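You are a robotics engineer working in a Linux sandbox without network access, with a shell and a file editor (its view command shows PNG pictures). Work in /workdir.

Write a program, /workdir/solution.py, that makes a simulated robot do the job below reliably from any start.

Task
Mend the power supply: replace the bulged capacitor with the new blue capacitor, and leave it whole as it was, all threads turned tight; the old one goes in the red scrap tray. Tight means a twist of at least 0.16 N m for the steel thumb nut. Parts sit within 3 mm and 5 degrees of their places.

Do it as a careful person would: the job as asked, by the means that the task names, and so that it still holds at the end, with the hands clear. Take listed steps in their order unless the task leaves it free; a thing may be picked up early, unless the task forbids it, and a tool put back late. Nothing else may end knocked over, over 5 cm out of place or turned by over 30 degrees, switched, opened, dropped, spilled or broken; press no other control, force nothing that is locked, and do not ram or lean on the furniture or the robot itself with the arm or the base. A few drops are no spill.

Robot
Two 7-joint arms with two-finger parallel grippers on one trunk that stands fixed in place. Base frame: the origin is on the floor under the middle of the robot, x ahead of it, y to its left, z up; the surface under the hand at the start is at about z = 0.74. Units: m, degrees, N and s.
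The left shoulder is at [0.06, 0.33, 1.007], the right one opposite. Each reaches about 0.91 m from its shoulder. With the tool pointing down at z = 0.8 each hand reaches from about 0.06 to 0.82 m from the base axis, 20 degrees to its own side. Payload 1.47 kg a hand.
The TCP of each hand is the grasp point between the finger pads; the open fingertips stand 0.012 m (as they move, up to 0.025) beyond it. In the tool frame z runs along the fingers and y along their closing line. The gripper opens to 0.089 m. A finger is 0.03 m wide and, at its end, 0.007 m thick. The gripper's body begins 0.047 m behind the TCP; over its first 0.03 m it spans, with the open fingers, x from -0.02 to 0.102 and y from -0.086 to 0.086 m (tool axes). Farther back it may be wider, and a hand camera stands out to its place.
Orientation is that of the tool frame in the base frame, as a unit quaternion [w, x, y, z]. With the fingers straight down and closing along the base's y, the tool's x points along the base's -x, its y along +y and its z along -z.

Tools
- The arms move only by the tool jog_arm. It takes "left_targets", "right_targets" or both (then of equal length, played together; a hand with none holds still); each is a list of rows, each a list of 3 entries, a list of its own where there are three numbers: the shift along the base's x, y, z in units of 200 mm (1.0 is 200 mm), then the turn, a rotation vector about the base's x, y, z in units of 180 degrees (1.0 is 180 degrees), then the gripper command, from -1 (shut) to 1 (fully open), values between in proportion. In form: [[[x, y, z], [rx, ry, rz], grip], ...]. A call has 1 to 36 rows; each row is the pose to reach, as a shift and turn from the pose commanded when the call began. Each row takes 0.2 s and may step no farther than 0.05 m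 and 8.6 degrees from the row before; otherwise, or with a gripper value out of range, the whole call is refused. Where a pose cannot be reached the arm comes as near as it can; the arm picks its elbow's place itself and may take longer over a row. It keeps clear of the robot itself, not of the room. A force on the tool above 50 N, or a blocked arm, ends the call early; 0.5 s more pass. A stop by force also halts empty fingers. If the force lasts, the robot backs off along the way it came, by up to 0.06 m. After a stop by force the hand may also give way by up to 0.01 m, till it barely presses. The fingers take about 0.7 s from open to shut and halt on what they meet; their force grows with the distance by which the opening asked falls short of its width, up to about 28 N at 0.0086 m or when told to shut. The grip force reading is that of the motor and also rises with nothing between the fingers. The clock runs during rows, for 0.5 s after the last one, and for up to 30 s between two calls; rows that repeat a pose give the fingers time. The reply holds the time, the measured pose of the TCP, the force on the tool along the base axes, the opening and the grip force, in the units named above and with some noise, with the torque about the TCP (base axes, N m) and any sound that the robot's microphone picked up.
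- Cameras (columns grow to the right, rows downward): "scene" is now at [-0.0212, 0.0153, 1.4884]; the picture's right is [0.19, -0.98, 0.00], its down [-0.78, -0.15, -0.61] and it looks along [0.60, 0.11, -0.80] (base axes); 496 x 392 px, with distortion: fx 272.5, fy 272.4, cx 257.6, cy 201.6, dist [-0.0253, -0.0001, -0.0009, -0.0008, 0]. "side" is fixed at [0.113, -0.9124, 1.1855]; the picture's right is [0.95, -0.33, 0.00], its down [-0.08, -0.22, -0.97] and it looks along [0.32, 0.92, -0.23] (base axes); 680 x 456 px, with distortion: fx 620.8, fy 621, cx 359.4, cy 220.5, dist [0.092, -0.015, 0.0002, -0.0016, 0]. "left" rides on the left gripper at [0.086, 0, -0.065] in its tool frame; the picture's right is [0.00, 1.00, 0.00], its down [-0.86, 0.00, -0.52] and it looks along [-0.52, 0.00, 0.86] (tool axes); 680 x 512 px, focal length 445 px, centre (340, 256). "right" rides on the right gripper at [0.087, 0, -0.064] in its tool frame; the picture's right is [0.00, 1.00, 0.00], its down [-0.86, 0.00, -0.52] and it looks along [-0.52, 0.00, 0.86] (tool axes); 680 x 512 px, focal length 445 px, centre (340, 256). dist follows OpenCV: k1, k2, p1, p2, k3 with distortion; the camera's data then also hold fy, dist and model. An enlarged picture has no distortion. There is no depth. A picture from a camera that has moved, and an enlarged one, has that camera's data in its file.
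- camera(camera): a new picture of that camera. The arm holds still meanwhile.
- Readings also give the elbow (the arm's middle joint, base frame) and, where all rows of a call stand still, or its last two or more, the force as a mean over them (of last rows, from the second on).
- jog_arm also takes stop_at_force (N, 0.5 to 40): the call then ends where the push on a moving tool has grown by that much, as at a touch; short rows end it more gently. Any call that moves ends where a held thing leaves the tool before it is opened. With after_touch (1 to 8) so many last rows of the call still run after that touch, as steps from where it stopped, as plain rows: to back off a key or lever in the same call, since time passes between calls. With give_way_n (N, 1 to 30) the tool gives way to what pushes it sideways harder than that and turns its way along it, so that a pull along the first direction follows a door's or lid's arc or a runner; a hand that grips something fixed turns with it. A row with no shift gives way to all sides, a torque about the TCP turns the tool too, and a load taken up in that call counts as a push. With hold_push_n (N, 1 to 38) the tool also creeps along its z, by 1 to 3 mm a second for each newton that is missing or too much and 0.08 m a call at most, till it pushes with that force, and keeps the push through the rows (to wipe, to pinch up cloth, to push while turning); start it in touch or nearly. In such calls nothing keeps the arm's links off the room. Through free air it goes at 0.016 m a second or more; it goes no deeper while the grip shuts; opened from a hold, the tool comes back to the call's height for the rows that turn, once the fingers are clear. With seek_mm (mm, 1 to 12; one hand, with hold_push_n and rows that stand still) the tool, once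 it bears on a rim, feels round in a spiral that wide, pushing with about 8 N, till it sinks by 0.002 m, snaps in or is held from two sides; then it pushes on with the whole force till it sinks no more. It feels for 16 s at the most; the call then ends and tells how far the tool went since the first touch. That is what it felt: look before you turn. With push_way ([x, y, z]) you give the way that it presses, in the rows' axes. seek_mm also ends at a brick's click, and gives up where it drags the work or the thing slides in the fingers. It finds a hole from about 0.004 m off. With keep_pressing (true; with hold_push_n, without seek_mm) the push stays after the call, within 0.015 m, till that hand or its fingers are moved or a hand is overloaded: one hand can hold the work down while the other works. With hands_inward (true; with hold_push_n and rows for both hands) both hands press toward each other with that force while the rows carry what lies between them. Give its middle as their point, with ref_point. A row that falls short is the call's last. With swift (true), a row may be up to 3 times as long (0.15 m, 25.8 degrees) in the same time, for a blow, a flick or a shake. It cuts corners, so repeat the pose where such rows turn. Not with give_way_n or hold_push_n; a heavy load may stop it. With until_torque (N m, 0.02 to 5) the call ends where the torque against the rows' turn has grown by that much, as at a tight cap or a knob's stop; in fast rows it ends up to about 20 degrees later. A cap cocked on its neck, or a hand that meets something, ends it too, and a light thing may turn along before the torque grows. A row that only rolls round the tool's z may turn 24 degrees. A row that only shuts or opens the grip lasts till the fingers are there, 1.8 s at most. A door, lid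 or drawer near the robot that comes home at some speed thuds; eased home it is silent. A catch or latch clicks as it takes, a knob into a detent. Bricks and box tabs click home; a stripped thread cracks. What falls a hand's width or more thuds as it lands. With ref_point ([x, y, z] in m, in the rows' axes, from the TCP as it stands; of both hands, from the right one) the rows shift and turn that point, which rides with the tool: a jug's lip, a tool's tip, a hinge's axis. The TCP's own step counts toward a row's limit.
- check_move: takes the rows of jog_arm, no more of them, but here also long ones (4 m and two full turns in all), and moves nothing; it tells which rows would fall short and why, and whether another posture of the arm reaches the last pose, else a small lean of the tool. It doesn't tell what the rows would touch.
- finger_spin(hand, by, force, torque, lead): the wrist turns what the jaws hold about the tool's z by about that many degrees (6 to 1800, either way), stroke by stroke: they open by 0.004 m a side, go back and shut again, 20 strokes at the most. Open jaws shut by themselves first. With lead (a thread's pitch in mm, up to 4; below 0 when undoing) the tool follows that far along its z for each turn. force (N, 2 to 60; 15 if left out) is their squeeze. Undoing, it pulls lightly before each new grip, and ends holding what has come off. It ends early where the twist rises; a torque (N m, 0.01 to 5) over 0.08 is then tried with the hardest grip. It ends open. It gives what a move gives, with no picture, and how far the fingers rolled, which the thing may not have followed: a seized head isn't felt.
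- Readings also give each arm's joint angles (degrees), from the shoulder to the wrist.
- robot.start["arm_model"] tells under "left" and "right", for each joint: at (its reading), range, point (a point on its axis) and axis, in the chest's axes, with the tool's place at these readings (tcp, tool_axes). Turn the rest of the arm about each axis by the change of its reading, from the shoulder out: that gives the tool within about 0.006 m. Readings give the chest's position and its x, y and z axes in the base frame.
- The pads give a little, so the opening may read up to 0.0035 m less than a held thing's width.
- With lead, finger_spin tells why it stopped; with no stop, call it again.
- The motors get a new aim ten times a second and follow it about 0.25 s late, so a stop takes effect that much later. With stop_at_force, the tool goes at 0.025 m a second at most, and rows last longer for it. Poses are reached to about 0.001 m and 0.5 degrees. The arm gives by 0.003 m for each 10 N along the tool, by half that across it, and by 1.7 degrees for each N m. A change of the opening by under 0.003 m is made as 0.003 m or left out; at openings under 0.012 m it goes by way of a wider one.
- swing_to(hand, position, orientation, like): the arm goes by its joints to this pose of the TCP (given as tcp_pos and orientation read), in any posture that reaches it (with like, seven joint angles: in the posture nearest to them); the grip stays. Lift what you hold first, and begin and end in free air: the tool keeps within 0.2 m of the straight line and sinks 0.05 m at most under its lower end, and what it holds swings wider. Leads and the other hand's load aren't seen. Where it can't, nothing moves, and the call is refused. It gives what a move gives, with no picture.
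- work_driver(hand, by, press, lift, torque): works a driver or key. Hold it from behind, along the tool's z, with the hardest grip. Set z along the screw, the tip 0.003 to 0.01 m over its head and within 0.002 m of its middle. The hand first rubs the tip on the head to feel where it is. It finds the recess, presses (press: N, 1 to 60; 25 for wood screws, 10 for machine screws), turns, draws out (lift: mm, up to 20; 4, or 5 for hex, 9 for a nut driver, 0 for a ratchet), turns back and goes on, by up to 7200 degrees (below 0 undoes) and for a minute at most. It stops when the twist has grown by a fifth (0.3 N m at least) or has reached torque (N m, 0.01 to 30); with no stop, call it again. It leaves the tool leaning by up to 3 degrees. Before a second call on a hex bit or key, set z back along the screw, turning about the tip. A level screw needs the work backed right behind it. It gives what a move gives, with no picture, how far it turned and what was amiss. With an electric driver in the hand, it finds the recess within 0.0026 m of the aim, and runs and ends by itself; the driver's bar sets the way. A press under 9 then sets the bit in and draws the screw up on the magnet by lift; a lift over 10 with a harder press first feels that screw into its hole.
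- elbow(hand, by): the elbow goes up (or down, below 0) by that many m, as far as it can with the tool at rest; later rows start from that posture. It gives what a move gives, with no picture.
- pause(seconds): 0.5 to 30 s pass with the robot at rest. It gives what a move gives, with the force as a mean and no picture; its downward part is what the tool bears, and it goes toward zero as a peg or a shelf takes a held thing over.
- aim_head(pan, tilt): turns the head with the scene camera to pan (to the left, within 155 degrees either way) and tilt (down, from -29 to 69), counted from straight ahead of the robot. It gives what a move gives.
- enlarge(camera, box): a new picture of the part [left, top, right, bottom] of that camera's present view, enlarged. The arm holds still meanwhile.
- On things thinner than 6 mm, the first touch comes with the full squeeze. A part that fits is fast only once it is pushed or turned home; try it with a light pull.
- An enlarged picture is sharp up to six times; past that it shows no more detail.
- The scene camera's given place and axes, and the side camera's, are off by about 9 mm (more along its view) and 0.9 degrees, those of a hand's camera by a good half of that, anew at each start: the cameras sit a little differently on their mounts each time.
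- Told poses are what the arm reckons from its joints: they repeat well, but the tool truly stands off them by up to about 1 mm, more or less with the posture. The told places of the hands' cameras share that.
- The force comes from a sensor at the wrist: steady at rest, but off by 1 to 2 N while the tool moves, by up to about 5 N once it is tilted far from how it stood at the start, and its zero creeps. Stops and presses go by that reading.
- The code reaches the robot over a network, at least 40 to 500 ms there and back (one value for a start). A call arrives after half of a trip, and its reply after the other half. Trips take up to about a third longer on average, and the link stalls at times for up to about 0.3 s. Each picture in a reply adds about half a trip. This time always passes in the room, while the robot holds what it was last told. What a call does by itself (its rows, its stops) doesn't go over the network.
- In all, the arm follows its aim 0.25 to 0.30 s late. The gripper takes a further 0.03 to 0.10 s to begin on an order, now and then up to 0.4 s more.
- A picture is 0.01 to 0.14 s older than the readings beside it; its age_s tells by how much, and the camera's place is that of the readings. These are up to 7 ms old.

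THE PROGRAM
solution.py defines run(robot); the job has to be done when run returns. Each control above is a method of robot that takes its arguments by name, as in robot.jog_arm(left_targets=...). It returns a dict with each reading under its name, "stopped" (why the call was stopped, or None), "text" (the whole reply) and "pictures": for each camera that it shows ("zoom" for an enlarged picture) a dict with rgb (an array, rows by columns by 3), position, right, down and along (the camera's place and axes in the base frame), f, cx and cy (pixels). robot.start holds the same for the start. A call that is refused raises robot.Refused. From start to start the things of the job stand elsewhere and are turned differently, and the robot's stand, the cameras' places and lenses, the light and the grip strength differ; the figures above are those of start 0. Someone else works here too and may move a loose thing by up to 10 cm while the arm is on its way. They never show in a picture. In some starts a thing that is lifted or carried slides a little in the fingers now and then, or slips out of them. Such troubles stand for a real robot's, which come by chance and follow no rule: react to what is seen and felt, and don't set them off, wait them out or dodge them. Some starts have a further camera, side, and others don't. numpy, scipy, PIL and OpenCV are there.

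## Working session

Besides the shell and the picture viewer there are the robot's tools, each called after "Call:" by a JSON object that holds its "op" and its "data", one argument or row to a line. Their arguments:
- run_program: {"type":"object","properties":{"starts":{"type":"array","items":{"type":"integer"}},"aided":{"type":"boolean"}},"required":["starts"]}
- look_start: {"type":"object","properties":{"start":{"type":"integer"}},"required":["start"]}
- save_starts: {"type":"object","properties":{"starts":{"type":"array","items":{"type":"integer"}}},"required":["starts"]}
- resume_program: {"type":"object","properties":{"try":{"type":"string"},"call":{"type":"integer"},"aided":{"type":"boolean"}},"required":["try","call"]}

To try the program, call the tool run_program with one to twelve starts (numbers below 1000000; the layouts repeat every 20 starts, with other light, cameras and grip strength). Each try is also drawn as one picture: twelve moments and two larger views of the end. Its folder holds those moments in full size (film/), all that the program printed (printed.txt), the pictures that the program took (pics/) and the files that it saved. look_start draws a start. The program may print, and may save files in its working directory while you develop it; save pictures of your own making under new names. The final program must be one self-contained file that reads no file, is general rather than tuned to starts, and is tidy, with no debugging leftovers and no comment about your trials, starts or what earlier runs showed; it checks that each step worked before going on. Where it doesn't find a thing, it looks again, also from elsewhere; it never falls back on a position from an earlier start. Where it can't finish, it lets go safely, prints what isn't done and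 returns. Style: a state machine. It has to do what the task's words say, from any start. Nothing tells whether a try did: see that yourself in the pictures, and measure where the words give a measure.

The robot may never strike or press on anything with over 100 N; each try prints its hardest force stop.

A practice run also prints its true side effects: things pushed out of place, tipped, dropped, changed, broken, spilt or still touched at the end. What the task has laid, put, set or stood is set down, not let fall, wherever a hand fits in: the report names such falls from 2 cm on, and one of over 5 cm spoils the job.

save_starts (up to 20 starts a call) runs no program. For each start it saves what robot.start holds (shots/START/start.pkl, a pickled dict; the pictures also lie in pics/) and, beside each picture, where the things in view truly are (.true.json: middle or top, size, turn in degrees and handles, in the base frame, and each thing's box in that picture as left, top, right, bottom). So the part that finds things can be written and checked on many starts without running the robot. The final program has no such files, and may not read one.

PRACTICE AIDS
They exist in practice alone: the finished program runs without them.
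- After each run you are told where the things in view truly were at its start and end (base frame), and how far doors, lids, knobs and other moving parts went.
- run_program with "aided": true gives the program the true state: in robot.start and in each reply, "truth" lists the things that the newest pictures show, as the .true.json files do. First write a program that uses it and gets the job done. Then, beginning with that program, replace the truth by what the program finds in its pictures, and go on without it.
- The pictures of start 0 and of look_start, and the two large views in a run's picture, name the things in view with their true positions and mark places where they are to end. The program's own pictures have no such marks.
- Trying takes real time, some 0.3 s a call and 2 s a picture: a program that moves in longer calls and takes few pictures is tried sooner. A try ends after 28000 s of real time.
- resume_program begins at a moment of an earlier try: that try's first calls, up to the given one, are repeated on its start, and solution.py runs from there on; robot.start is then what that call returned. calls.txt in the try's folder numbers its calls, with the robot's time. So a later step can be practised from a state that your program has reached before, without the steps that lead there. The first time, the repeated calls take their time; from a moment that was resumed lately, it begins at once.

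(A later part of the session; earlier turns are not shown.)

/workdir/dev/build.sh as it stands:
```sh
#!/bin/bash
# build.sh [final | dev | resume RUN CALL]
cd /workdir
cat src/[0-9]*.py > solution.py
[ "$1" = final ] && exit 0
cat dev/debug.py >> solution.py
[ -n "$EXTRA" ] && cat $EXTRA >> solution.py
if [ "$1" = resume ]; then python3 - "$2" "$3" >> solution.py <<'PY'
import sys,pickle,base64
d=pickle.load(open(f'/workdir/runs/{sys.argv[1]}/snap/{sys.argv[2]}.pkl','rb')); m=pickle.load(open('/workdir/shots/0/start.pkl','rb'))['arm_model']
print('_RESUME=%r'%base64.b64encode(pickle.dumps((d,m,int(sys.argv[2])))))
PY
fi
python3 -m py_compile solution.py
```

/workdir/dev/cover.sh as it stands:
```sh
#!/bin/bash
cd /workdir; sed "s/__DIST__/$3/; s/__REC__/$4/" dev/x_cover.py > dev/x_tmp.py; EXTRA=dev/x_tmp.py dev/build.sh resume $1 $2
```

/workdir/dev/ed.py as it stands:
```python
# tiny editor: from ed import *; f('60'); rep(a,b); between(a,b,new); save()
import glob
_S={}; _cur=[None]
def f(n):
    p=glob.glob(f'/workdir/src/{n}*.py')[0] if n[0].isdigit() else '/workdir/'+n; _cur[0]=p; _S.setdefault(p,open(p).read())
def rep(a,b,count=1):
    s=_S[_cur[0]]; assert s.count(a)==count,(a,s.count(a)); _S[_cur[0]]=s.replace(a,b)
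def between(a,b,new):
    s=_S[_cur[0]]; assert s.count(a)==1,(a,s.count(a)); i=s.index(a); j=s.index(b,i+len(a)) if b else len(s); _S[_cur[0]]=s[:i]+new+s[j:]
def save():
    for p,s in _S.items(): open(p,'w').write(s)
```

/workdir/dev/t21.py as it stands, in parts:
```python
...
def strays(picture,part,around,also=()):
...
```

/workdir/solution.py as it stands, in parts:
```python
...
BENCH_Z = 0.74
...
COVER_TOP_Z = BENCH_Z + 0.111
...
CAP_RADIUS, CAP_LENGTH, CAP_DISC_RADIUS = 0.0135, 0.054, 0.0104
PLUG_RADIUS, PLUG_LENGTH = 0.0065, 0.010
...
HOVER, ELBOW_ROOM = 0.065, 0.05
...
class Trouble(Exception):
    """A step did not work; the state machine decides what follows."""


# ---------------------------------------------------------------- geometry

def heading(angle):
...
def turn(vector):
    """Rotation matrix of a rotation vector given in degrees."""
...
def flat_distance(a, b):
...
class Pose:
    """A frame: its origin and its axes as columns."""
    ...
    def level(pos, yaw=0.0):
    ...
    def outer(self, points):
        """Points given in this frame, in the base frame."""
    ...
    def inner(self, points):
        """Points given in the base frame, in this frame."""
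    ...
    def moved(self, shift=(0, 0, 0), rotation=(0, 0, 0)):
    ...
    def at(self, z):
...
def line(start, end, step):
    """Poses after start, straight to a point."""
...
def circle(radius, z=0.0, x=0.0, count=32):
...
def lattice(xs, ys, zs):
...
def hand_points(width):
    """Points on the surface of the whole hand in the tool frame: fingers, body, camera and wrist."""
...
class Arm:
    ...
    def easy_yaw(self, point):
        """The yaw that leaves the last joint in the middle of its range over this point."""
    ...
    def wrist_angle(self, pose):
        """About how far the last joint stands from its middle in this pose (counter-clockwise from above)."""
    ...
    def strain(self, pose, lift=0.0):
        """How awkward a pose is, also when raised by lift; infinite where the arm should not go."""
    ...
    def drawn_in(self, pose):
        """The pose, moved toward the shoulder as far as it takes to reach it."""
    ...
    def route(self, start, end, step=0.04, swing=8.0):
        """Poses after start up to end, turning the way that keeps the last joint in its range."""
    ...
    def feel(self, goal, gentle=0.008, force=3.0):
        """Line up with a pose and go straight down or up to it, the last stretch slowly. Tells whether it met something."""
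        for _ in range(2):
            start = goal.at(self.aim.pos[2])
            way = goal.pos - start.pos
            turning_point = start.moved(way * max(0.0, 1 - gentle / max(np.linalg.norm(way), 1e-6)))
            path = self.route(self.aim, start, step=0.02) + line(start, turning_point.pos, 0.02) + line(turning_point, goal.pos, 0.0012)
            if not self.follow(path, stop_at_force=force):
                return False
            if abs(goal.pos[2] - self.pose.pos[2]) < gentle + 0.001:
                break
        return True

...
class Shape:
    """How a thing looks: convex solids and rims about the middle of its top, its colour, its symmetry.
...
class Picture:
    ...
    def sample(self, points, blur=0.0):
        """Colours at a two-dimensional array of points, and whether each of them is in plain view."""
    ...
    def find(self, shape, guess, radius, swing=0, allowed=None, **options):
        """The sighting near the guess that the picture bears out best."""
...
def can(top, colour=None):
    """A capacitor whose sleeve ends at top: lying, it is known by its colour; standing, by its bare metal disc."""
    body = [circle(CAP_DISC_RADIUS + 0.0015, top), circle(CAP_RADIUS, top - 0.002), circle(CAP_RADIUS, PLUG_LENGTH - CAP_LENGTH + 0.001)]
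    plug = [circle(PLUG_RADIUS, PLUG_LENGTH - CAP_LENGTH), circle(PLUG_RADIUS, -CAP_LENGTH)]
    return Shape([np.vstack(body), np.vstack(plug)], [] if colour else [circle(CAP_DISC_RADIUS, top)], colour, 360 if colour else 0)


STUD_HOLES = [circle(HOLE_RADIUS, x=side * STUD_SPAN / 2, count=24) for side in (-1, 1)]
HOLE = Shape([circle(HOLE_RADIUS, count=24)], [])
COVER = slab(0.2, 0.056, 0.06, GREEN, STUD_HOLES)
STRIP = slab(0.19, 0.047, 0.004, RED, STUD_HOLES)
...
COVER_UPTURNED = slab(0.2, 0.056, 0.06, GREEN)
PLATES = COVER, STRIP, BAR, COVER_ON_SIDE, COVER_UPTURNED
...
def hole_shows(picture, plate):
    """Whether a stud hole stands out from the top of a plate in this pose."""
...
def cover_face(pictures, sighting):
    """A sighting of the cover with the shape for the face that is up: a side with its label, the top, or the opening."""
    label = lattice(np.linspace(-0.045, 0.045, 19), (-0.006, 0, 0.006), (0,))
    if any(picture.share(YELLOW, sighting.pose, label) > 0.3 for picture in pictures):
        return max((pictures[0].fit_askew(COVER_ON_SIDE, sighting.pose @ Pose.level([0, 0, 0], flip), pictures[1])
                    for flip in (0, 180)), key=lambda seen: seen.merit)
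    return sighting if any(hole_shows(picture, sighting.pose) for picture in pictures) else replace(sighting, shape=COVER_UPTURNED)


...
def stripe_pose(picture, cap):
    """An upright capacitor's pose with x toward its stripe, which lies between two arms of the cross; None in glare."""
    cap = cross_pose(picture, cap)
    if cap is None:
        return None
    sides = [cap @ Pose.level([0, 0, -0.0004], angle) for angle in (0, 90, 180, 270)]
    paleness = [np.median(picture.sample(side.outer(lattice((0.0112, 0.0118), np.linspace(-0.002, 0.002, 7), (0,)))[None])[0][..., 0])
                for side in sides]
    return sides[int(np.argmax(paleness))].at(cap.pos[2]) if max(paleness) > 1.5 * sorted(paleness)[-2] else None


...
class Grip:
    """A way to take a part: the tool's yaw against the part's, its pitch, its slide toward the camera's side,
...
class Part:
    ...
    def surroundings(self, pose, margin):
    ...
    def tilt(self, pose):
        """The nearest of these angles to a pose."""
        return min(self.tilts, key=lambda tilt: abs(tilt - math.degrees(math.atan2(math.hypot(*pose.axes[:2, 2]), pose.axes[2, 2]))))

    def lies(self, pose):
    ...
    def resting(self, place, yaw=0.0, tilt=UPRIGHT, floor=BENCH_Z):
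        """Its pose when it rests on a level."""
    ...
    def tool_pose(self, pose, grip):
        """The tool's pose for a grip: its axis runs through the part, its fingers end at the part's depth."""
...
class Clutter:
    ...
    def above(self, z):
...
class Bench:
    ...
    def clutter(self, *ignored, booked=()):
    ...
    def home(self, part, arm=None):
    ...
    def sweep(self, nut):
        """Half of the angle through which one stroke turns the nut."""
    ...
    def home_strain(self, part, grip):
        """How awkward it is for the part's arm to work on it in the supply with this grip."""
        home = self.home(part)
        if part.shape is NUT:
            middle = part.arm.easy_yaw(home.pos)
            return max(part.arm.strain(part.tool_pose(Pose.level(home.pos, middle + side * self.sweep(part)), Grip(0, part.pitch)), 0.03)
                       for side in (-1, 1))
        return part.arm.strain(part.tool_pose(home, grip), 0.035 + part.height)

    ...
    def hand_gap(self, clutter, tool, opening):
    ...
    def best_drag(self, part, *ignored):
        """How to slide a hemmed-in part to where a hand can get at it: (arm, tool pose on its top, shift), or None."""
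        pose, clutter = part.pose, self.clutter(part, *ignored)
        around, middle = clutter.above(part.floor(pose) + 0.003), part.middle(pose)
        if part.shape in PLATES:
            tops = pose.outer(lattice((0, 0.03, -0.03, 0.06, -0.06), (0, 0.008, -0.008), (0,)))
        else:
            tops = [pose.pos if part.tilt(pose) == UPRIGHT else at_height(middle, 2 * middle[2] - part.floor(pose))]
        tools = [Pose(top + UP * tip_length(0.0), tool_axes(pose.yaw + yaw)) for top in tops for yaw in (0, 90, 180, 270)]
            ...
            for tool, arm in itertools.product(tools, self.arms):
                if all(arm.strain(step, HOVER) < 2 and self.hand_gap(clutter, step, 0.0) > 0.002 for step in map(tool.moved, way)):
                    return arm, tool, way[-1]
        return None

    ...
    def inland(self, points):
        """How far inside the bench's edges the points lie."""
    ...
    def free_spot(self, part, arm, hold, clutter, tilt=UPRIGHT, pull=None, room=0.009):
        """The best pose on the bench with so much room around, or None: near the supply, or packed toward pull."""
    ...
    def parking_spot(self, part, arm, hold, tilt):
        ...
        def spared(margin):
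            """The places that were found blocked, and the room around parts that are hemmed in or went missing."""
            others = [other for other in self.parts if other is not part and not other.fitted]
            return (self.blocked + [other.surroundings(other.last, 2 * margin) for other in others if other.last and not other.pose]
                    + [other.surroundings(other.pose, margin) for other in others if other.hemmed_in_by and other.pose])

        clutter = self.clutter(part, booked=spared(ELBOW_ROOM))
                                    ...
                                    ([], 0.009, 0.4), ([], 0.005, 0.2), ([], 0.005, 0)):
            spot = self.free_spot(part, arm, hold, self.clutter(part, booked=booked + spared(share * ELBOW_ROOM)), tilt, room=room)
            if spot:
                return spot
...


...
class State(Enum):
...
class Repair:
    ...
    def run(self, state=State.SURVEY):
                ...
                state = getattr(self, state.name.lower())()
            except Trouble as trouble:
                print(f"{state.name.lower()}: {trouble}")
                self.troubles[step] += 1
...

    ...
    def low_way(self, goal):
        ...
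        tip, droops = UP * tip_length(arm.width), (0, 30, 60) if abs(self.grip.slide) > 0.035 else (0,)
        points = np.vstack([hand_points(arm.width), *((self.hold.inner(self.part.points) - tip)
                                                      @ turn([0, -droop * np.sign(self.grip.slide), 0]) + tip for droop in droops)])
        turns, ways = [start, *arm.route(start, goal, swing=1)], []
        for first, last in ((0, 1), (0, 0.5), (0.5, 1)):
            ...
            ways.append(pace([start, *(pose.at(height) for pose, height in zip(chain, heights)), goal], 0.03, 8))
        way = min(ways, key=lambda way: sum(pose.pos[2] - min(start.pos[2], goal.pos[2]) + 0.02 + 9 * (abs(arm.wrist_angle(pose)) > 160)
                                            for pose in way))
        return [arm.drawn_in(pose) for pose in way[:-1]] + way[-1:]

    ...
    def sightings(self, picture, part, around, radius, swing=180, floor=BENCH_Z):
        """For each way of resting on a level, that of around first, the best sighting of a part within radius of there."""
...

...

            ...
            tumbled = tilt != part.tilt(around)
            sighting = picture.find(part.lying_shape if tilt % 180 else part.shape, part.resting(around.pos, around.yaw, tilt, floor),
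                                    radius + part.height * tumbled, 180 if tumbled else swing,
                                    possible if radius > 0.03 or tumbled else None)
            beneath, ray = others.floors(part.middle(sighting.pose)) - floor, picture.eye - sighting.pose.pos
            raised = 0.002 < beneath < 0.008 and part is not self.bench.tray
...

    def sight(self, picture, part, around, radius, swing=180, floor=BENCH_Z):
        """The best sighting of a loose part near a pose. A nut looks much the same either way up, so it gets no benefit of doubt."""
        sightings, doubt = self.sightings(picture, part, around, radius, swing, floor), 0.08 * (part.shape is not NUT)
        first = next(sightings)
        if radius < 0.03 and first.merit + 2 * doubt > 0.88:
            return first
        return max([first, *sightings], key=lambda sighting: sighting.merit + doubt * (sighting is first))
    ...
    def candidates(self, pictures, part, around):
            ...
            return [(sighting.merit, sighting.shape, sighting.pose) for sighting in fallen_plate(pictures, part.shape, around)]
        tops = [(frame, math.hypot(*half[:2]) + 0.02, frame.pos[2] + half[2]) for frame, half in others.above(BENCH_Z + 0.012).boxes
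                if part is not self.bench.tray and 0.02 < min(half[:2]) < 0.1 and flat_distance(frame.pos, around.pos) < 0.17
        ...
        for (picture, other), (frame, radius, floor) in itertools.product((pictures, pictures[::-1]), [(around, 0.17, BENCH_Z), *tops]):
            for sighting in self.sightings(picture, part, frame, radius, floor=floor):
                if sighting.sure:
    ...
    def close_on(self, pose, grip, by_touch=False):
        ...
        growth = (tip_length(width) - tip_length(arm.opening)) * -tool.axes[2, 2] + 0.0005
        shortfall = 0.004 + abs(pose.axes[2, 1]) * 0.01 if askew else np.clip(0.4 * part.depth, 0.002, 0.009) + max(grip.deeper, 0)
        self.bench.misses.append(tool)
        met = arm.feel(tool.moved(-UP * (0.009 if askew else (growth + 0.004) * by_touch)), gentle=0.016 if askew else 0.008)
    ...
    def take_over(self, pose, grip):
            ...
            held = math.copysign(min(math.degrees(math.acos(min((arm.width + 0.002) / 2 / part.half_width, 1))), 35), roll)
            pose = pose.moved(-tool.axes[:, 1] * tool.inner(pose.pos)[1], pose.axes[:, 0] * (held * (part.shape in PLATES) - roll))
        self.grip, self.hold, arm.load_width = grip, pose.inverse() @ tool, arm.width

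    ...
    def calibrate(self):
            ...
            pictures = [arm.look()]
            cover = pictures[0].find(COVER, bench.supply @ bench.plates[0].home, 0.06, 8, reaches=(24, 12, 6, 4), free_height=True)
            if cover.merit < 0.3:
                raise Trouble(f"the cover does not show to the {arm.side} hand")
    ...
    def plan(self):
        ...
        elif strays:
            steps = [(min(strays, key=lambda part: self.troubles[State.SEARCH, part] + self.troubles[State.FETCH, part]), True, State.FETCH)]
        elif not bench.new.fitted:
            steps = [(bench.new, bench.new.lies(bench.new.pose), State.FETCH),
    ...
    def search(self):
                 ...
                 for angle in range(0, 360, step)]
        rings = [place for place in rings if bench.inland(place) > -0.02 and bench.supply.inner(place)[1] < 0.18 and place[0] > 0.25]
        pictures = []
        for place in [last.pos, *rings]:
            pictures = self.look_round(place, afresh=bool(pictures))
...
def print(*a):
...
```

```bash
cd /workdir && cp -r src dev/src_049 && PYTHONPATH=dev python3 - <<'EOF'
from ed import *
f('10')
rep('''    """A step did not work; the state machine decides what follows."""
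''','''    """A step did not work; the state machine decides what follows."""


FAILURES = Trouble, ValueError, IndexError, ArithmeticError, cv2.error  # the last four: a picture that nothing can be fitted to
''')
f('20')
rep('''            path = self.route(self.aim, start, step=0.02) + line(start, turning_point.pos, 0.02) + line(turning_point, goal.pos, 0.0012)
''','''            path = (self.route(self.aim, start, step=0.02) + line(start, turning_point.pos, 0.02)
                    + line(turning_point, goal.pos, 0.0012))
''')
f('35')
between('''    body = [circle(CAP_DISC''','''

STUD_HOLES''','''    foot = PLUG_LENGTH - CAP_LENGTH
    body = [circle(CAP_DISC_RADIUS + 0.0015, top), circle(CAP_RADIUS, top - 0.002), circle(CAP_RADIUS, foot + 0.001)]
    solids = [np.vstack(body), np.vstack([circle(PLUG_RADIUS, foot), circle(PLUG_RADIUS, -CAP_LENGTH)])]
    return Shape(solids, [], colour, 360) if colour else Shape(solids, [circle(CAP_DISC_RADIUS, top)])
''')
f('45')
rep('''    return sighting if any(hole_shows(picture, sighting.pose) for picture in pictures) else replace(sighting, shape=COVER_UPTURNED)
''','''    top_up = any(hole_shows(picture, sighting.pose) for picture in pictures)
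    return sighting if top_up else replace(sighting, shape=COVER_UPTURNED)
''')
between('''    paleness = [np''','''    return sides[int''','''    patch = lattice((0.0112, 0.0118), np.linspace(-0.002, 0.002, 7), (0,))
    paleness = [np.median(picture.sample(side.outer(patch)[None])[0][..., 0]) for side in sides]
''')
f('50')
rep('''        return min(self.tilts, key=lambda tilt: abs(tilt - math.degrees(math.atan2(math.hypot(*pose.axes[:2, 2]), pose.axes[2, 2]))))
''','''        angle = math.degrees(math.atan2(math.hypot(*pose.axes[:2, 2]), pose.axes[2, 2]))
        return min(self.tilts, key=lambda tilt: abs(tilt - angle))
''')
between('''            middle = part.arm.easy_yaw(home.pos)
''','''        return part.arm.strain(part.tool_pose(home, grip)''','''            ends = [Pose.level(home.pos, part.arm.easy_yaw(home.pos) + side * self.sweep(part)) for side in (-1, 1)]
            return max(part.arm.strain(part.tool_pose(end, Grip(0, part.pitch)), 0.03) for end in ends)
''')
rep('''                if all(arm.strain(step, HOVER) < 2 and self.hand_gap(clutter, step, 0.0) > 0.002 for step in map(tool.moved, way)):
''','''                if all(arm.strain(step, HOVER) < 2 and self.hand_gap(clutter, step, 0.0) > 0.002
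                       for step in map(tool.moved, way)):
''')
rep('''            return (self.blocked + [other.surroundings(other.last, 2 * margin) for other in others if other.last and not other.pose]
                    + [other.surroundings(other.pose, margin) for other in others if other.hemmed_in_by and other.pose])
''','''            return [*self.blocked,
                    *(other.surroundings(other.last, 2 * margin) for other in others if other.last and not other.pose),
                    *(other.surroundings(other.pose, margin) for other in others if other.hemmed_in_by and other.pose)]
''')
rep('''            spot = self.free_spot(part, arm, hold, self.clutter(part, booked=booked + spared(share * ELBOW_ROOM)), tilt, room=room)
''','''            clutter = self.clutter(part, booked=booked + spared(share * ELBOW_ROOM))
            spot = self.free_spot(part, arm, hold, clutter, tilt, room=room)
''')
f('60')
rep('''            except Trouble as trouble:
                print(f"{state.name.lower()}: {trouble}")''','''            except FAILURES as trouble:
                print(f"{state.name.lower()}: {trouble}")''')
rep('''        except Trouble as trouble:
            print(f"could not clear''','''        except FAILURES as trouble:
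            print(f"could not clear''')
between('''        points = np.vstack([hand_points(arm.width), *(''','''        turns, ways =''','''        load = self.hold.inner(self.part.points) - tip
        points = np.vstack([hand_points(arm.width),
                            *(load @ turn([0, -droop * np.sign(self.grip.slide), 0]) + tip for droop in droops)])
''')
between('''        way = min(ways, key=lambda way: sum(''','''        return [arm.drawn_in(pose) for pose in way[:-1]]''','''        base = min(start.pos[2], goal.pos[2]) - 0.02
        way = min(ways, key=lambda way: sum(pose.pos[2] - base + 9 * (abs(arm.wrist_angle(pose)) > 160) for pose in way))
''')
between('''            sighting = picture.find(part.lying_shape if tilt''','''            beneath, ray =''','''            shape, guess = part.lying_shape if tilt % 180 else part.shape, part.resting(around.pos, around.yaw, tilt, floor)
            sighting = picture.find(shape, guess, radius + part.height * tumbled, 180 if tumbled else swing,
                                    possible if radius > 0.03 or tumbled else None)
''')
rep('''        """The best sighting of a loose part near a pose. A nut looks much the same either way up, so it gets no benefit of doubt."""
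''','''        """The best sighting of a loose part near a pose.

        The way that it was last known to rest gets the benefit of doubt, but not for a nut, which looks much the same either way up.
        """
'''.replace("The way that it was last known to rest gets the benefit of doubt, but not for a nut, which looks much the same either way up.","Its last known way of resting gets the benefit of doubt; not so for a nut, which looks much the same either way up."))
between('''        tops = [(frame, math.hypot''','''            for sighting in self.sightings(picture, part, frame''','''        levels = [(around, 0.17, BENCH_Z)]
        for frame, half in others.above(BENCH_Z + 0.012).boxes:
            if (part is not self.bench.tray and 0.02 < min(half[:2]) < 0.1 and flat_distance(frame.pos, around.pos) < 0.17
                    and self.bench.supply.inner(frame.pos)[1] < 0.06):
                levels.append((frame, math.hypot(*half[:2]) + 0.02, frame.pos[2] + half[2]))
        found = []
        for (picture, other), (frame, radius, floor) in itertools.product((pictures, pictures[::-1]), levels):
''')
rep('''        shortfall = 0.004 + abs(pose.axes[2, 1]) * 0.01 if askew else np.clip(0.4 * part.depth, 0.002, 0.009) + max(grip.deeper, 0)
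''','''        shortfall = (0.004 + abs(pose.axes[2, 1]) * 0.01 if askew
                     else np.clip(0.4 * part.depth, 0.002, 0.009) + max(grip.deeper, 0))
''')
rep('''            pose = pose.moved(-tool.axes[:, 1] * tool.inner(pose.pos)[1], pose.axes[:, 0] * (held * (part.shape in PLATES) - roll))
''','''            levelling = pose.axes[:, 0] * (held * (part.shape in PLATES) - roll)
            pose = pose.moved(-tool.axes[:, 1] * tool.inner(pose.pos)[1], levelling)
''')
rep('''            cover = pictures[0].find(COVER, bench.supply @ bench.plates[0].home, 0.06, 8, reaches=(24, 12, 6, 4), free_height=True)
''','''            cover = pictures[0].find(COVER, bench.supply.at(COVER_TOP_Z), 0.06, 8, reaches=(24, 12, 6, 4), free_height=True)
''')
rep('''            steps = [(min(strays, key=lambda part: self.troubles[State.SEARCH, part] + self.troubles[State.FETCH, part]), True, State.FETCH)]
''','''            strays.sort(key=lambda part: self.troubles[State.SEARCH, part] + self.troubles[State.FETCH, part])
            steps = [(strays[0], True, State.FETCH)]
''')
rep('''        rings = [place for place in rings if bench.inland(place) > -0.02 and bench.supply.inner(place)[1] < 0.18 and place[0] > 0.25]
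''','''        rings = [place for place in rings
                 if bench.inland(place) > -0.02 and bench.supply.inner(place)[1] < 0.18 and place[0] > 0.25]
''')
save()
EOF
awk 'length>130{print FILENAME":"FNR": "$0}' src/*.py; dev/build.sh final; python3 - <<'EOF'
import ast,re,collections
src=open('/workdir/solution.py').read(); t=ast.parse(src)
names=collections.Counter(re.findall(r'[A-Za-z_]\w*',src))
for n in ast.walk(t):
    if isinstance(n,(ast.FunctionDef,ast.ClassDef)) and names[n.name]<2 and names[n.name.upper()]<2: print('unused def',n.name)
    if isinstance(n,ast.Name) and isinstance(n.ctx,ast.Store) and names[n.id]<2: print('unused name',n.id)
    if isinstance(n,ast.Attribute) and isinstance(n.ctx,ast.Store) and names[n.attr]<2: print('unused attr',n.attr)
    if isinstance(n,ast.FunctionDef):
        seg=ast.get_source_segment(src,n); c=collections.Counter(re.findall(r'[A-Za-z_]\w*',seg))
        for a in n.args.args:
            if c[a.arg]<2 and a.arg!='self': print('unused arg',n.name,a.arg)
        for m in ast.walk(n):
            if isinstance(m,ast.Name) and isinstance(m.ctx,ast.Store) and c[m.id]<2 and m.id!='_': print('unused local',n.name,m.id)
for n in t.body:
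    if isinstance(n,(ast.Import,ast.ImportFrom)):
        for a in n.names:
            if names[a.name.split('.')[0]]<2: print('unused import',a.name)
EOF
grep -n -B3 -A3 "^def slab" solution.py; python3 -c "
import sys; sys.path.insert(0,'/workdir'); import solution as s; print(s.COVER_TOP_Z, s.CAP_TOP_Z+0.013)"
```

```text
unused def __matmul__
unused import numpy
660-
661-
662-
663:def slab(length, width, height, colour=None, holes=(), period=180, corner=0.0):
664-    top = oblong(length, width, corner=corner)
665-    return Shape([np.vstack([top, top - UP * height])], [top, *holes], colour, period)
666-
0.851 0.851
```

```bash
cd /workdir && python3 - <<'EOF'
import glob
for p in sorted(glob.glob('src/*.py')):
    s=open(p).read().rstrip('\n')+'\n'
    if '35_' in p: s='\n\n# ---------------------------------------------------------------- how the things look, and what pictures tell of them\n\n'+s.lstrip('\n')
    open(p,'w').write(s)
EOF
dev/build.sh final; python3 - <<'EOF'
import re
s=open('/workdir/solution.py').read()
print([s[:m.start()].count('\n') for m in re.finditer(r'\n\n\n\n',s)], [s[:m.start()].count('\n') for m in re.finditer(r' +\n',s)])
EOF
dev/cover.sh 043_start28 105 "[0.1,0.06]" True
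```

```text
[] []
```

Call:
{"op": "resume_program", "data": {
  "try": "043_start28",
  "call": 105,
  "aided": true
}}

```text
start 28: the program ran to its end; ended at 592 s after 122 calls; force stops 0; side effects: none; picture: runs/050_start28/film.png
truly, at the start (base frame, m): green capacitor cover middle [0.545, 0.015, 0.821], turned -90.0 degrees; blue capacitor middle [0.422, -0.114, 0.753], turned 116.0 degrees; steel thumb nut middle [0.545, 0.097, 0.858], turned -90.0 degrees; steel thumb nut middle [0.545, -0.067, 0.858], turned -90.0 degrees; red scrap tray top [0.373, 0.102, 0.744], turned -104.0 degrees; red scrap tray middle [0.373, 0.102, 0.754], turned -104.0 degrees; small plywood block middle [0.55, -0.19, 0.749], turned -90.0 degrees; power supply chassis middle [0.59, 0.015, 0.8], turned -90.0 degrees
truly, at the end (base frame, m): red insulating strip middle [0.545, 0.015, 0.846], turned -90.0 degrees; green capacitor cover middle [0.545, 0.015, 0.821], turned 90.0 degrees; blue capacitor middle [0.47, 0.094, 0.754], turned 178.0 degrees; steel thumb nut middle [0.455, 0.153, 0.747], turned -12.0 degrees; steel thumb nut middle [0.631, -0.199, 0.747], turned 68.0 degrees; red scrap tray top [0.373, 0.105, 0.744], turned -104.0 degrees; power supply chassis middle [0.59, 0.015, 0.8], turned -90.0 degrees; small plywood block middle [0.55, -0.19, 0.749], turned -90.0 degrees; red scrap tray middle [0.373, 0.105, 0.754], turned -104.0 degrees; power supply leaflet middle [0.856, -0.089, 0.873], turned -89.0 degrees
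113 DROP at [ 0.074 -0.068  0.908] 0 -> (array([ 0.067, -0.081,  0.768]), -5, 90)
114 park: 
159 DROP at [ 0.025 -0.038  0.943] 29 -> (array([ 0.086, -0.143,  0.784]), -167, 172)
160 put_on:
```

```bash
cd /workdir && grep -E "^==|PRINT|STOP" runs/050_start28/log.txt | cut -c1-150 | tail -50
```

```text
== lift_off cover (call 105, t=290)
== park cover (call 111, t=307)
PRINT park: 
== recover cover (call 114, t=311)
== search cover (call 117, t=315)
== review  (call 122, t=325)
== fetch cover (call 126, t=339)
== park cover (call 131, t=351)
  133 t=362.2 r n=21 d=[ -0.1  -0.  -32.9] r=0.1 {'stop_at_force': 3.0} p=[ 0.4115 -0.1585  0.7988] y=-105.1 l=[19.2 -5. ] F=[-0.2, 0.4, -0.2] Tz=0.01
== fetch cover (call 136, t=366)
== tip_over cover (call 141, t=375)
  144 t=387.4 r n=21 d=[ -0.1   0.  -33. ] r=0.0 {'stop_at_force': 3.0} p=[ 0.3863 -0.1157  0.797 ] y=-135.1 l=[44.  43.8] F=[0.2, 0.0, 0.3] Tz=0.02 w
== search cover (call 147, t=391)
== fetch cover (call 152, t=400)
== put_on cover (call 157, t=419)
PRINT put_on: 
== recover cover (call 160, t=425)
== search cover (call 163, t=429)
== review  (call 169, t=438)
== fetch cover (call 173, t=449)
== park cover (call 178, t=461)
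  180 t=471.3 r n=36 d=[ -0.   -0.1 -51.1] r=0.1 {'stop_at_force': 3.0} p=[ 0.4304 -0.1106  0.7897] y=-75.1 l=[-8.1 -2.1] F=[-0.3, 0.0, -0.7] Tz=0.01 
== fetch cover (call 183, t=475)
== tip_over cover (call 188, t=484)
  190 t=501.7 r n=21 d=[  0.    0.1 -33.1] r=0.0 {'stop_at_force': 3.0} p=[ 0.3685 -0.0766  0.7974] y=179.7 l=[-62.1   0. ] F=[0.0, 0.1, -0.6] Tz=0.07
== search cover (call 193, t=505)
== fetch cover (call 197, t=509)
== tip_over cover (call 202, t=531)
  204 t=543.2 r n=21 d=[ -0.    0.1 -33. ] r=0.0 {'stop_at_force': 3.0} p=[ 0.3787 -0.1528  0.7975] y=-165.2 l=[-60.1 -16. ] F=[0.2, 0.2, -0.4] Tz=0.0
== search cover (call 207, t=547)
== fetch cover (call 211, t=551)
== put_on cover (call 217, t=573)
  222 t=587.1 l n=17 d=[ -0.1  -0.  -18.9] r=0.0 {'stop_at_force': 3.0} p=[0.5443 0.0001 0.8498] y=90.1 l=[-0.1  0.1] F=[-0.1, -0.2, -0.1] Tz=0.01 w=0
```

View /workdir/runs/050_start28/film.png

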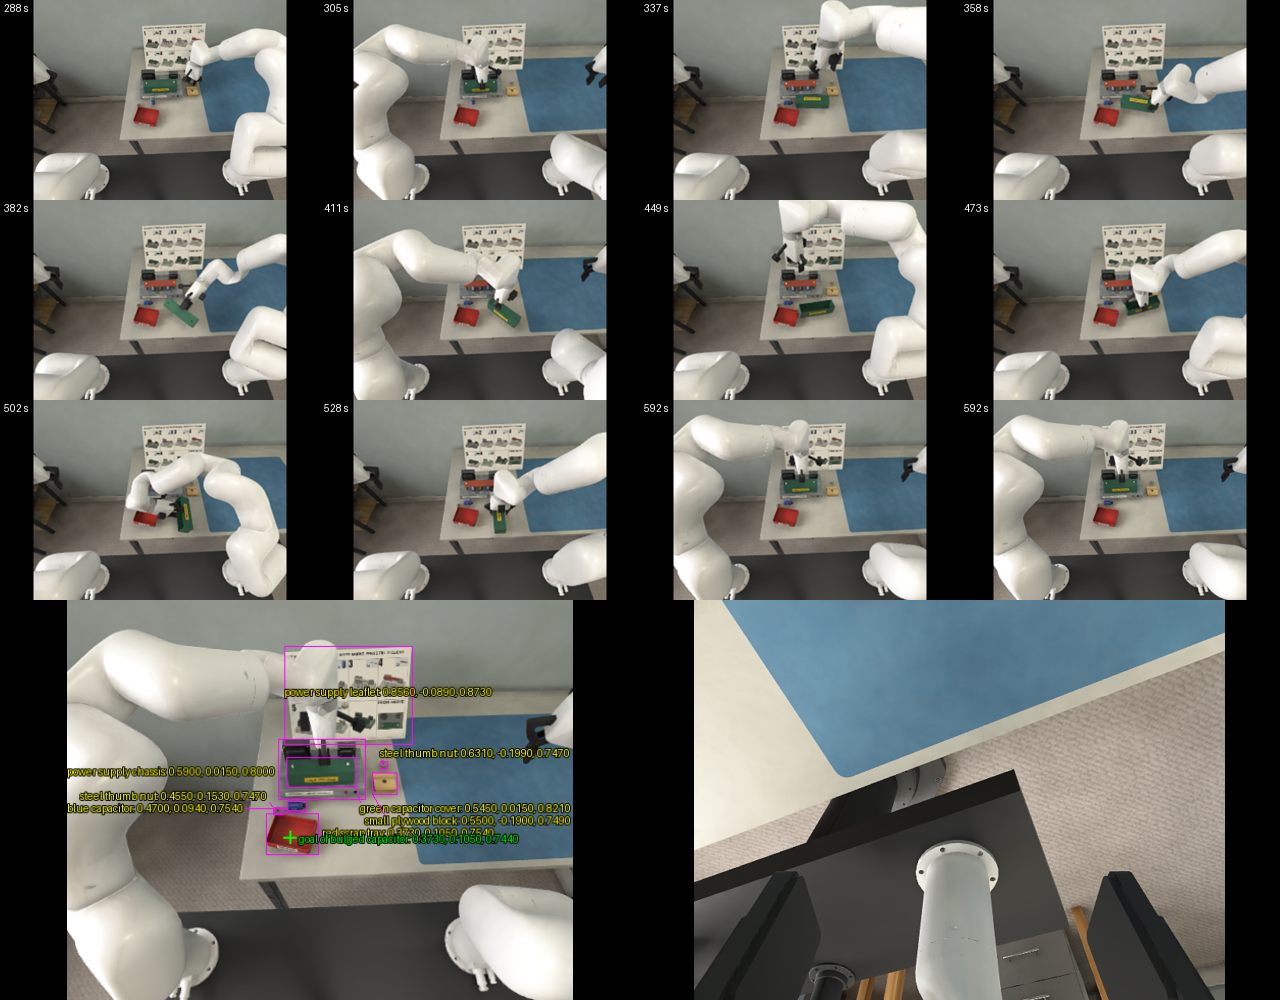

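```bash
cd /workdir && dev/build.sh dev
```

```text
(no output)
```

Call:
{"op": "run_program", "data": {
  "starts": [29,30,31,32,33,34],
  "aided": true
}}

```text
start 29: the program ran to its end; ended at 824 s after 330 calls; force stops 0; side effects: none; picture: runs/051_start29/film.png
truly, at the start (base frame, m): green capacitor cover middle [0.545, -0.035, 0.821], turned -90.0 degrees; blue capacitor middle [0.475, -0.081, 0.753], turned -73.0 degrees; steel thumb nut middle [0.545, 0.047, 0.858], turned -90.0 degrees; steel thumb nut middle [0.545, -0.117, 0.858], turned -90.0 degrees; red scrap tray top [0.384, -0.031, 0.744], turned -87.0 degrees; small plywood block middle [0.55, -0.24, 0.749], turned -90.0 degrees; red scrap tray middle [0.384, -0.031, 0.754], turned -87.0 degrees; power supply chassis middle [0.59, -0.035, 0.8], turned -90.0 degrees
truly, at the end (base frame, m): green capacitor cover middle [0.545, -0.035, 0.821], turned -90.0 degrees; blue capacitor middle [0.545, -0.035, 0.81], turned -90.0 degrees; steel thumb nut middle [0.545, 0.047, 0.858], turned 109.0 degrees; steel thumb nut middle [0.545, -0.117, 0.858], turned 94.0 degrees; bulged capacitor middle [0.383, -0.029, 0.771], turned -80.0 degrees; red scrap tray top [0.384, -0.031, 0.744], turned -87.0 degrees; small plywood block middle [0.55, -0.24, 0.749], turned -90.0 degrees
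330 The supply is mended: left thumb nut 0.26 N m, right thumb nut 0.27 N m

start 30: the program ran to its end; ended at 839 s after 330 calls; force stops 0; side effects: none; picture: runs/051_start30/film.png
truly, at the start (base frame, m): green capacitor cover middle [0.495, 0.065, 0.821], turned -90.0 degrees; blue capacitor middle [0.401, -0.119, 0.753], turned -117.0 degrees; steel thumb nut middle [0.495, 0.147, 0.858], turned -90.0 degrees; steel thumb nut middle [0.495, -0.017, 0.858], turned -90.0 degrees; red scrap tray top [0.345, 0.076, 0.744], turned -93.0 degrees; small plywood block middle [0.5, -0.14, 0.749], turned -90.0 degrees; power supply chassis middle [0.54, 0.065, 0.8], turned -90.0 degrees; red scrap tray middle [0.345, 0.076, 0.754], turned -93.0 degrees; power supply leaflet middle [0.816, -0.03, 0.873], turned -83.0 degrees
truly, at the end (base frame, m): green capacitor cover middle [0.495, 0.065, 0.821], turned -90.0 degrees; blue capacitor middle [0.495, 0.065, 0.81], turned -90.0 degrees; steel thumb nut middle [0.494, 0.147, 0.858], turned 53.0 degrees; steel thumb nut middle [0.495, -0.017, 0.858], turned -130.0 degrees; bulged capacitor middle [0.345, 0.076, 0.771], turned -100.0 degrees; red scrap tray top [0.345, 0.076, 0.744], turned -93.0 degrees
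330 The supply is mended: left thumb nut 0.27 N m, right thumb nut 0.26 N m

start 31: the program ran to its end; ended at 923 s after 317 calls; force stops 0; side effects: none; picture: runs/051_start31/film.png
truly, at the start (base frame, m): green capacitor cover middle [0.495, 0.065, 0.821], turned -90.0 degrees; blue capacitor middle [0.609, -0.132, 0.753], turned -141.0 degrees; steel thumb nut middle [0.495, 0.147, 0.858], turned -90.0 degrees; steel thumb nut middle [0.495, -0.017, 0.858], turned -90.0 degrees; red scrap tray top [0.368, 0.179, 0.744], turned -112.0 degrees; small plywood block middle [0.5, -0.14, 0.749], turned -90.0 degrees; red scrap tray middle [0.368, 0.179, 0.754], turned -112.0 degrees; power supply chassis middle [0.54, 0.065, 0.8], turned -90.0 degrees
truly, at the end (base frame, m): green capacitor cover middle [0.495, 0.065, 0.821], turned -90.0 degrees; blue capacitor middle [0.494, 0.065, 0.81], turned -89.0 degrees; steel thumb nut middle [0.494, 0.147, 0.858], turned 71.0 degrees; steel thumb nut middle [0.494, -0.017, 0.858], turned 75.0 degrees; bulged capacitor middle [0.367, 0.177, 0.771], turned -80.0 degrees; red scrap tray top [0.368, 0.179, 0.744], turned -112.0 degrees; red scrap tray middle [0.368, 0.179, 0.754], turned -112.0 degrees
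317 The supply is mended: left thumb nut 0.27 N m, right thumb nut 0.29 N m

start 32: the program ran to its end; ended at 1130 s after 388 calls; force stops 0; side effects: none; picture: runs/051_start32/film.png
truly, at the start (base frame, m): green capacitor cover middle [0.658, 0.042, 0.821], turned -45.0 degrees; blue capacitor middle [0.636, -0.101, 0.753], turned 106.0 degrees; steel thumb nut middle [0.6, 0.1, 0.858], turned -45.0 degrees; steel thumb nut middle [0.716, -0.016, 0.858], turned -45.0 degrees; red scrap tray top [0.475, -0.015, 0.744], turned -75.0 degrees; red scrap tray middle [0.475, -0.015, 0.754], turned -75.0 degrees
truly, at the end (base frame, m): green capacitor cover middle [0.658, 0.042, 0.821], turned -45.0 degrees; blue capacitor middle [0.657, 0.042, 0.81], turned -45.0 degrees; steel thumb nut middle [0.6, 0.1, 0.858], turned 118.0 degrees; steel thumb nut middle [0.715, -0.016, 0.858], turned -91.0 degrees; bulged capacitor middle [0.475, -0.015, 0.771], turned -60.0 degrees; red scrap tray top [0.475, -0.015, 0.744], turned -75.0 degrees
122 park: the load left the right hand
258 park: the load left the right hand
388 The supply is mended: left thumb nut 0.27 N m, right thumb nut 0.25 N m

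start 33: the program ran to its end; ended at 814 s after 356 calls; force stops 0; side effects: none; picture: runs/051_start33/film.png
truly, at the start (base frame, m): green capacitor cover middle [0.495, 0.065, 0.821], turned -90.0 degrees; blue capacitor middle [0.39, 0.004, 0.753], turned -131.0 degrees; steel thumb nut middle [0.495, 0.147, 0.858], turned -90.0 degrees; steel thumb nut middle [0.495, -0.017, 0.858], turned -90.0 degrees; red scrap tray top [0.342, 0.189, 0.744], turned -100.0 degrees; red scrap tray middle [0.342, 0.189, 0.754], turned -100.0 degrees; power supply chassis middle [0.54, 0.065, 0.8], turned -90.0 degrees; small plywood block middle [0.5, -0.14, 0.749], turned -90.0 degrees
truly, at the end (base frame, m): green capacitor cover middle [0.495, 0.065, 0.821], turned -90.0 degrees; blue capacitor middle [0.495, 0.065, 0.81], turned -90.0 degrees; steel thumb nut middle [0.495, 0.147, 0.858], turned 38.0 degrees; steel thumb nut middle [0.495, -0.017, 0.858], turned 109.0 degrees; bulged capacitor middle [0.342, 0.188, 0.771], turned -90.0 degrees; red scrap tray top [0.342, 0.189, 0.744], turned -100.0 degrees; red scrap tray middle [0.342, 0.189, 0.754], turned -100.0 degrees
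356 The supply is mended: left thumb nut 0.24 N m, right thumb nut 0.36 N m

start 34: the program ran to its end; ended at 759 s after 322 calls; force stops 0; side effects: none; picture: runs/051_start34/film.png
truly, at the start (base frame, m): green capacitor cover middle [0.545, 0.165, 0.821], turned -90.0 degrees; blue capacitor middle [0.446, 0.084, 0.753], turned 90.0 degrees; steel thumb nut middle [0.545, 0.247, 0.858], turned -90.0 degrees; steel thumb nut middle [0.545, 0.083, 0.858], turned -90.0 degrees; red scrap tray top [0.338, 0.256, 0.744], turned -109.0 degrees; small plywood block middle [0.55, -0.04, 0.749], turned -90.0 degrees; red scrap tray middle [0.338, 0.256, 0.754], turned -109.0 degrees; power supply chassis middle [0.59, 0.165, 0.8], turned -90.0 degrees
truly, at the end (base frame, m): green capacitor cover middle [0.546, 0.166, 0.821], turned -90.0 degrees; blue capacitor middle [0.545, 0.165, 0.81], turned -90.0 degrees; steel thumb nut middle [0.545, 0.247, 0.858], turned 128.0 degrees; steel thumb nut middle [0.545, 0.083, 0.858], turned 82.0 degrees; bulged capacitor middle [0.34, 0.255, 0.771], turned -90.0 degrees; red scrap tray top [0.338, 0.256, 0.744], turned -109.0 degrees; red scrap tray middle [0.338, 0.256, 0.754], turned -109.0 degrees
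322 The supply is mended: left thumb nut 0.25 N m, right thumb nut 0.28 N m
```

```bash
cd /workdir && for s in 29 30 31 32 33 34; do echo "--- $s"; grep -oE "heard.*" runs/051_start$s/log.txt | sort | uniq -c; grep -E "^==" runs/051_start$s/log.txt | awk '{print $2}' | sort | uniq -c | awk '{printf "%s:%s ",$2,$1}'; echo; done; grep -n -E "^== " runs/051_start33/log.txt | tail -8
```

```text
--- 29
      1 heard: pop
      1 heard: snap
calibrate:1 check_tray:2 fetch:8 find_old:1 inspect:1 lift_off:3 park:7 plug_in:1 put_on:3 scrap_old:1 start_nut:2 survey:1 tighten:2 undo_nut:2 unplug:1 
--- 30
      1 heard: pop
      1 heard: snap
calibrate:1 check_tray:2 fetch:8 find_old:1 inspect:1 lift_off:3 park:7 plug_in:1 put_on:3 scrap_old:1 start_nut:2 survey:1 tighten:2 undo_nut:2 unplug:1 
--- 31
      1 heard: pop
      1 heard: snap
calibrate:1 check_tray:2 fetch:8 find_old:1 inspect:1 lift_off:3 park:7 plug_in:1 put_on:3 scrap_old:1 start_nut:2 survey:1 tighten:2 undo_nut:2 unplug:1 
--- 32
      1 heard: pop
      1 heard: snap
      1 heard: thud
calibrate:1 check_tray:2 fetch:8 find_old:1 inspect:1 lift_off:3 park:7 plug_in:1 put_on:3 recover:2 review:2 scrap_old:1 search:2 start_nut:2 survey:1 tighten:2 undo_nut:2 unplug:1 
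--- 33
      1 heard: pop
      1 heard: snap
calibrate:1 check_tray:2 fetch:8 find_old:1 inspect:1 lift_off:3 park:7 plug_in:1 put_on:3 scrap_old:1 start_nut:2 survey:1 tighten:2 undo_nut:2 unplug:1 
--- 34
      1 heard: pop
      1 heard: snap
calibrate:1 check_tray:2 fetch:8 find_old:1 inspect:1 lift_off:3 park:7 plug_in:1 put_on:3 scrap_old:1 start_nut:2 survey:1 tighten:2 undo_nut:2 unplug:1 
324:== fetch right thumb nut (call 229, t=540)
334:== start_nut right thumb nut (call 235, t=553)
346:== tighten right thumb nut (call 245, t=572)
383:== fetch left thumb nut (call 280, t=659)
392:== start_nut left thumb nut (call 286, t=676)
402:== tighten left thumb nut (call 294, t=692)
463:== inspect  (call 353, t=810)
464:== check_tray  (call 353, t=810)
```

```bash
cd /workdir && cat dev/lg.sh; python3 dev/slides.py 051 2>&1 | tail -20
```

```text
#!/bin/bash
# lg.sh RUN FROM TO : log lines between two call numbers, shortened
awk -v a=$2 -v b=${3:-99999} '{ if ($1 ~ /^[0-9]+$/) n=$1; if (n>=a && n<=b) print }' /workdir/runs/$1*/log.txt | sed -e "s/{'swift': True}/sw/; s/{'stop_at_force': [0-9.]*}/saf/; s/STOP stopped in row/STOP/; s/ (\(left\|right\) hand).*//; s/ J4=[0-9]*//; s/  */ /g; s/{'camera': \(.*\)}/\1/" | cut -c1-${W:-190}
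051_start29
  168 slide plug_in new capacitor  [ 1.1 -1.6 -1.1] tilt 0->0
051_start30
051_start31
051_start32
  122 SLIP park right thumb nut  row 6/18
  258 SLIP park right thumb nut  row 19/29
051_start33
051_start34
  127 slide park insulating strip  [-0.4  1.2  3.4] tilt 0->2
```

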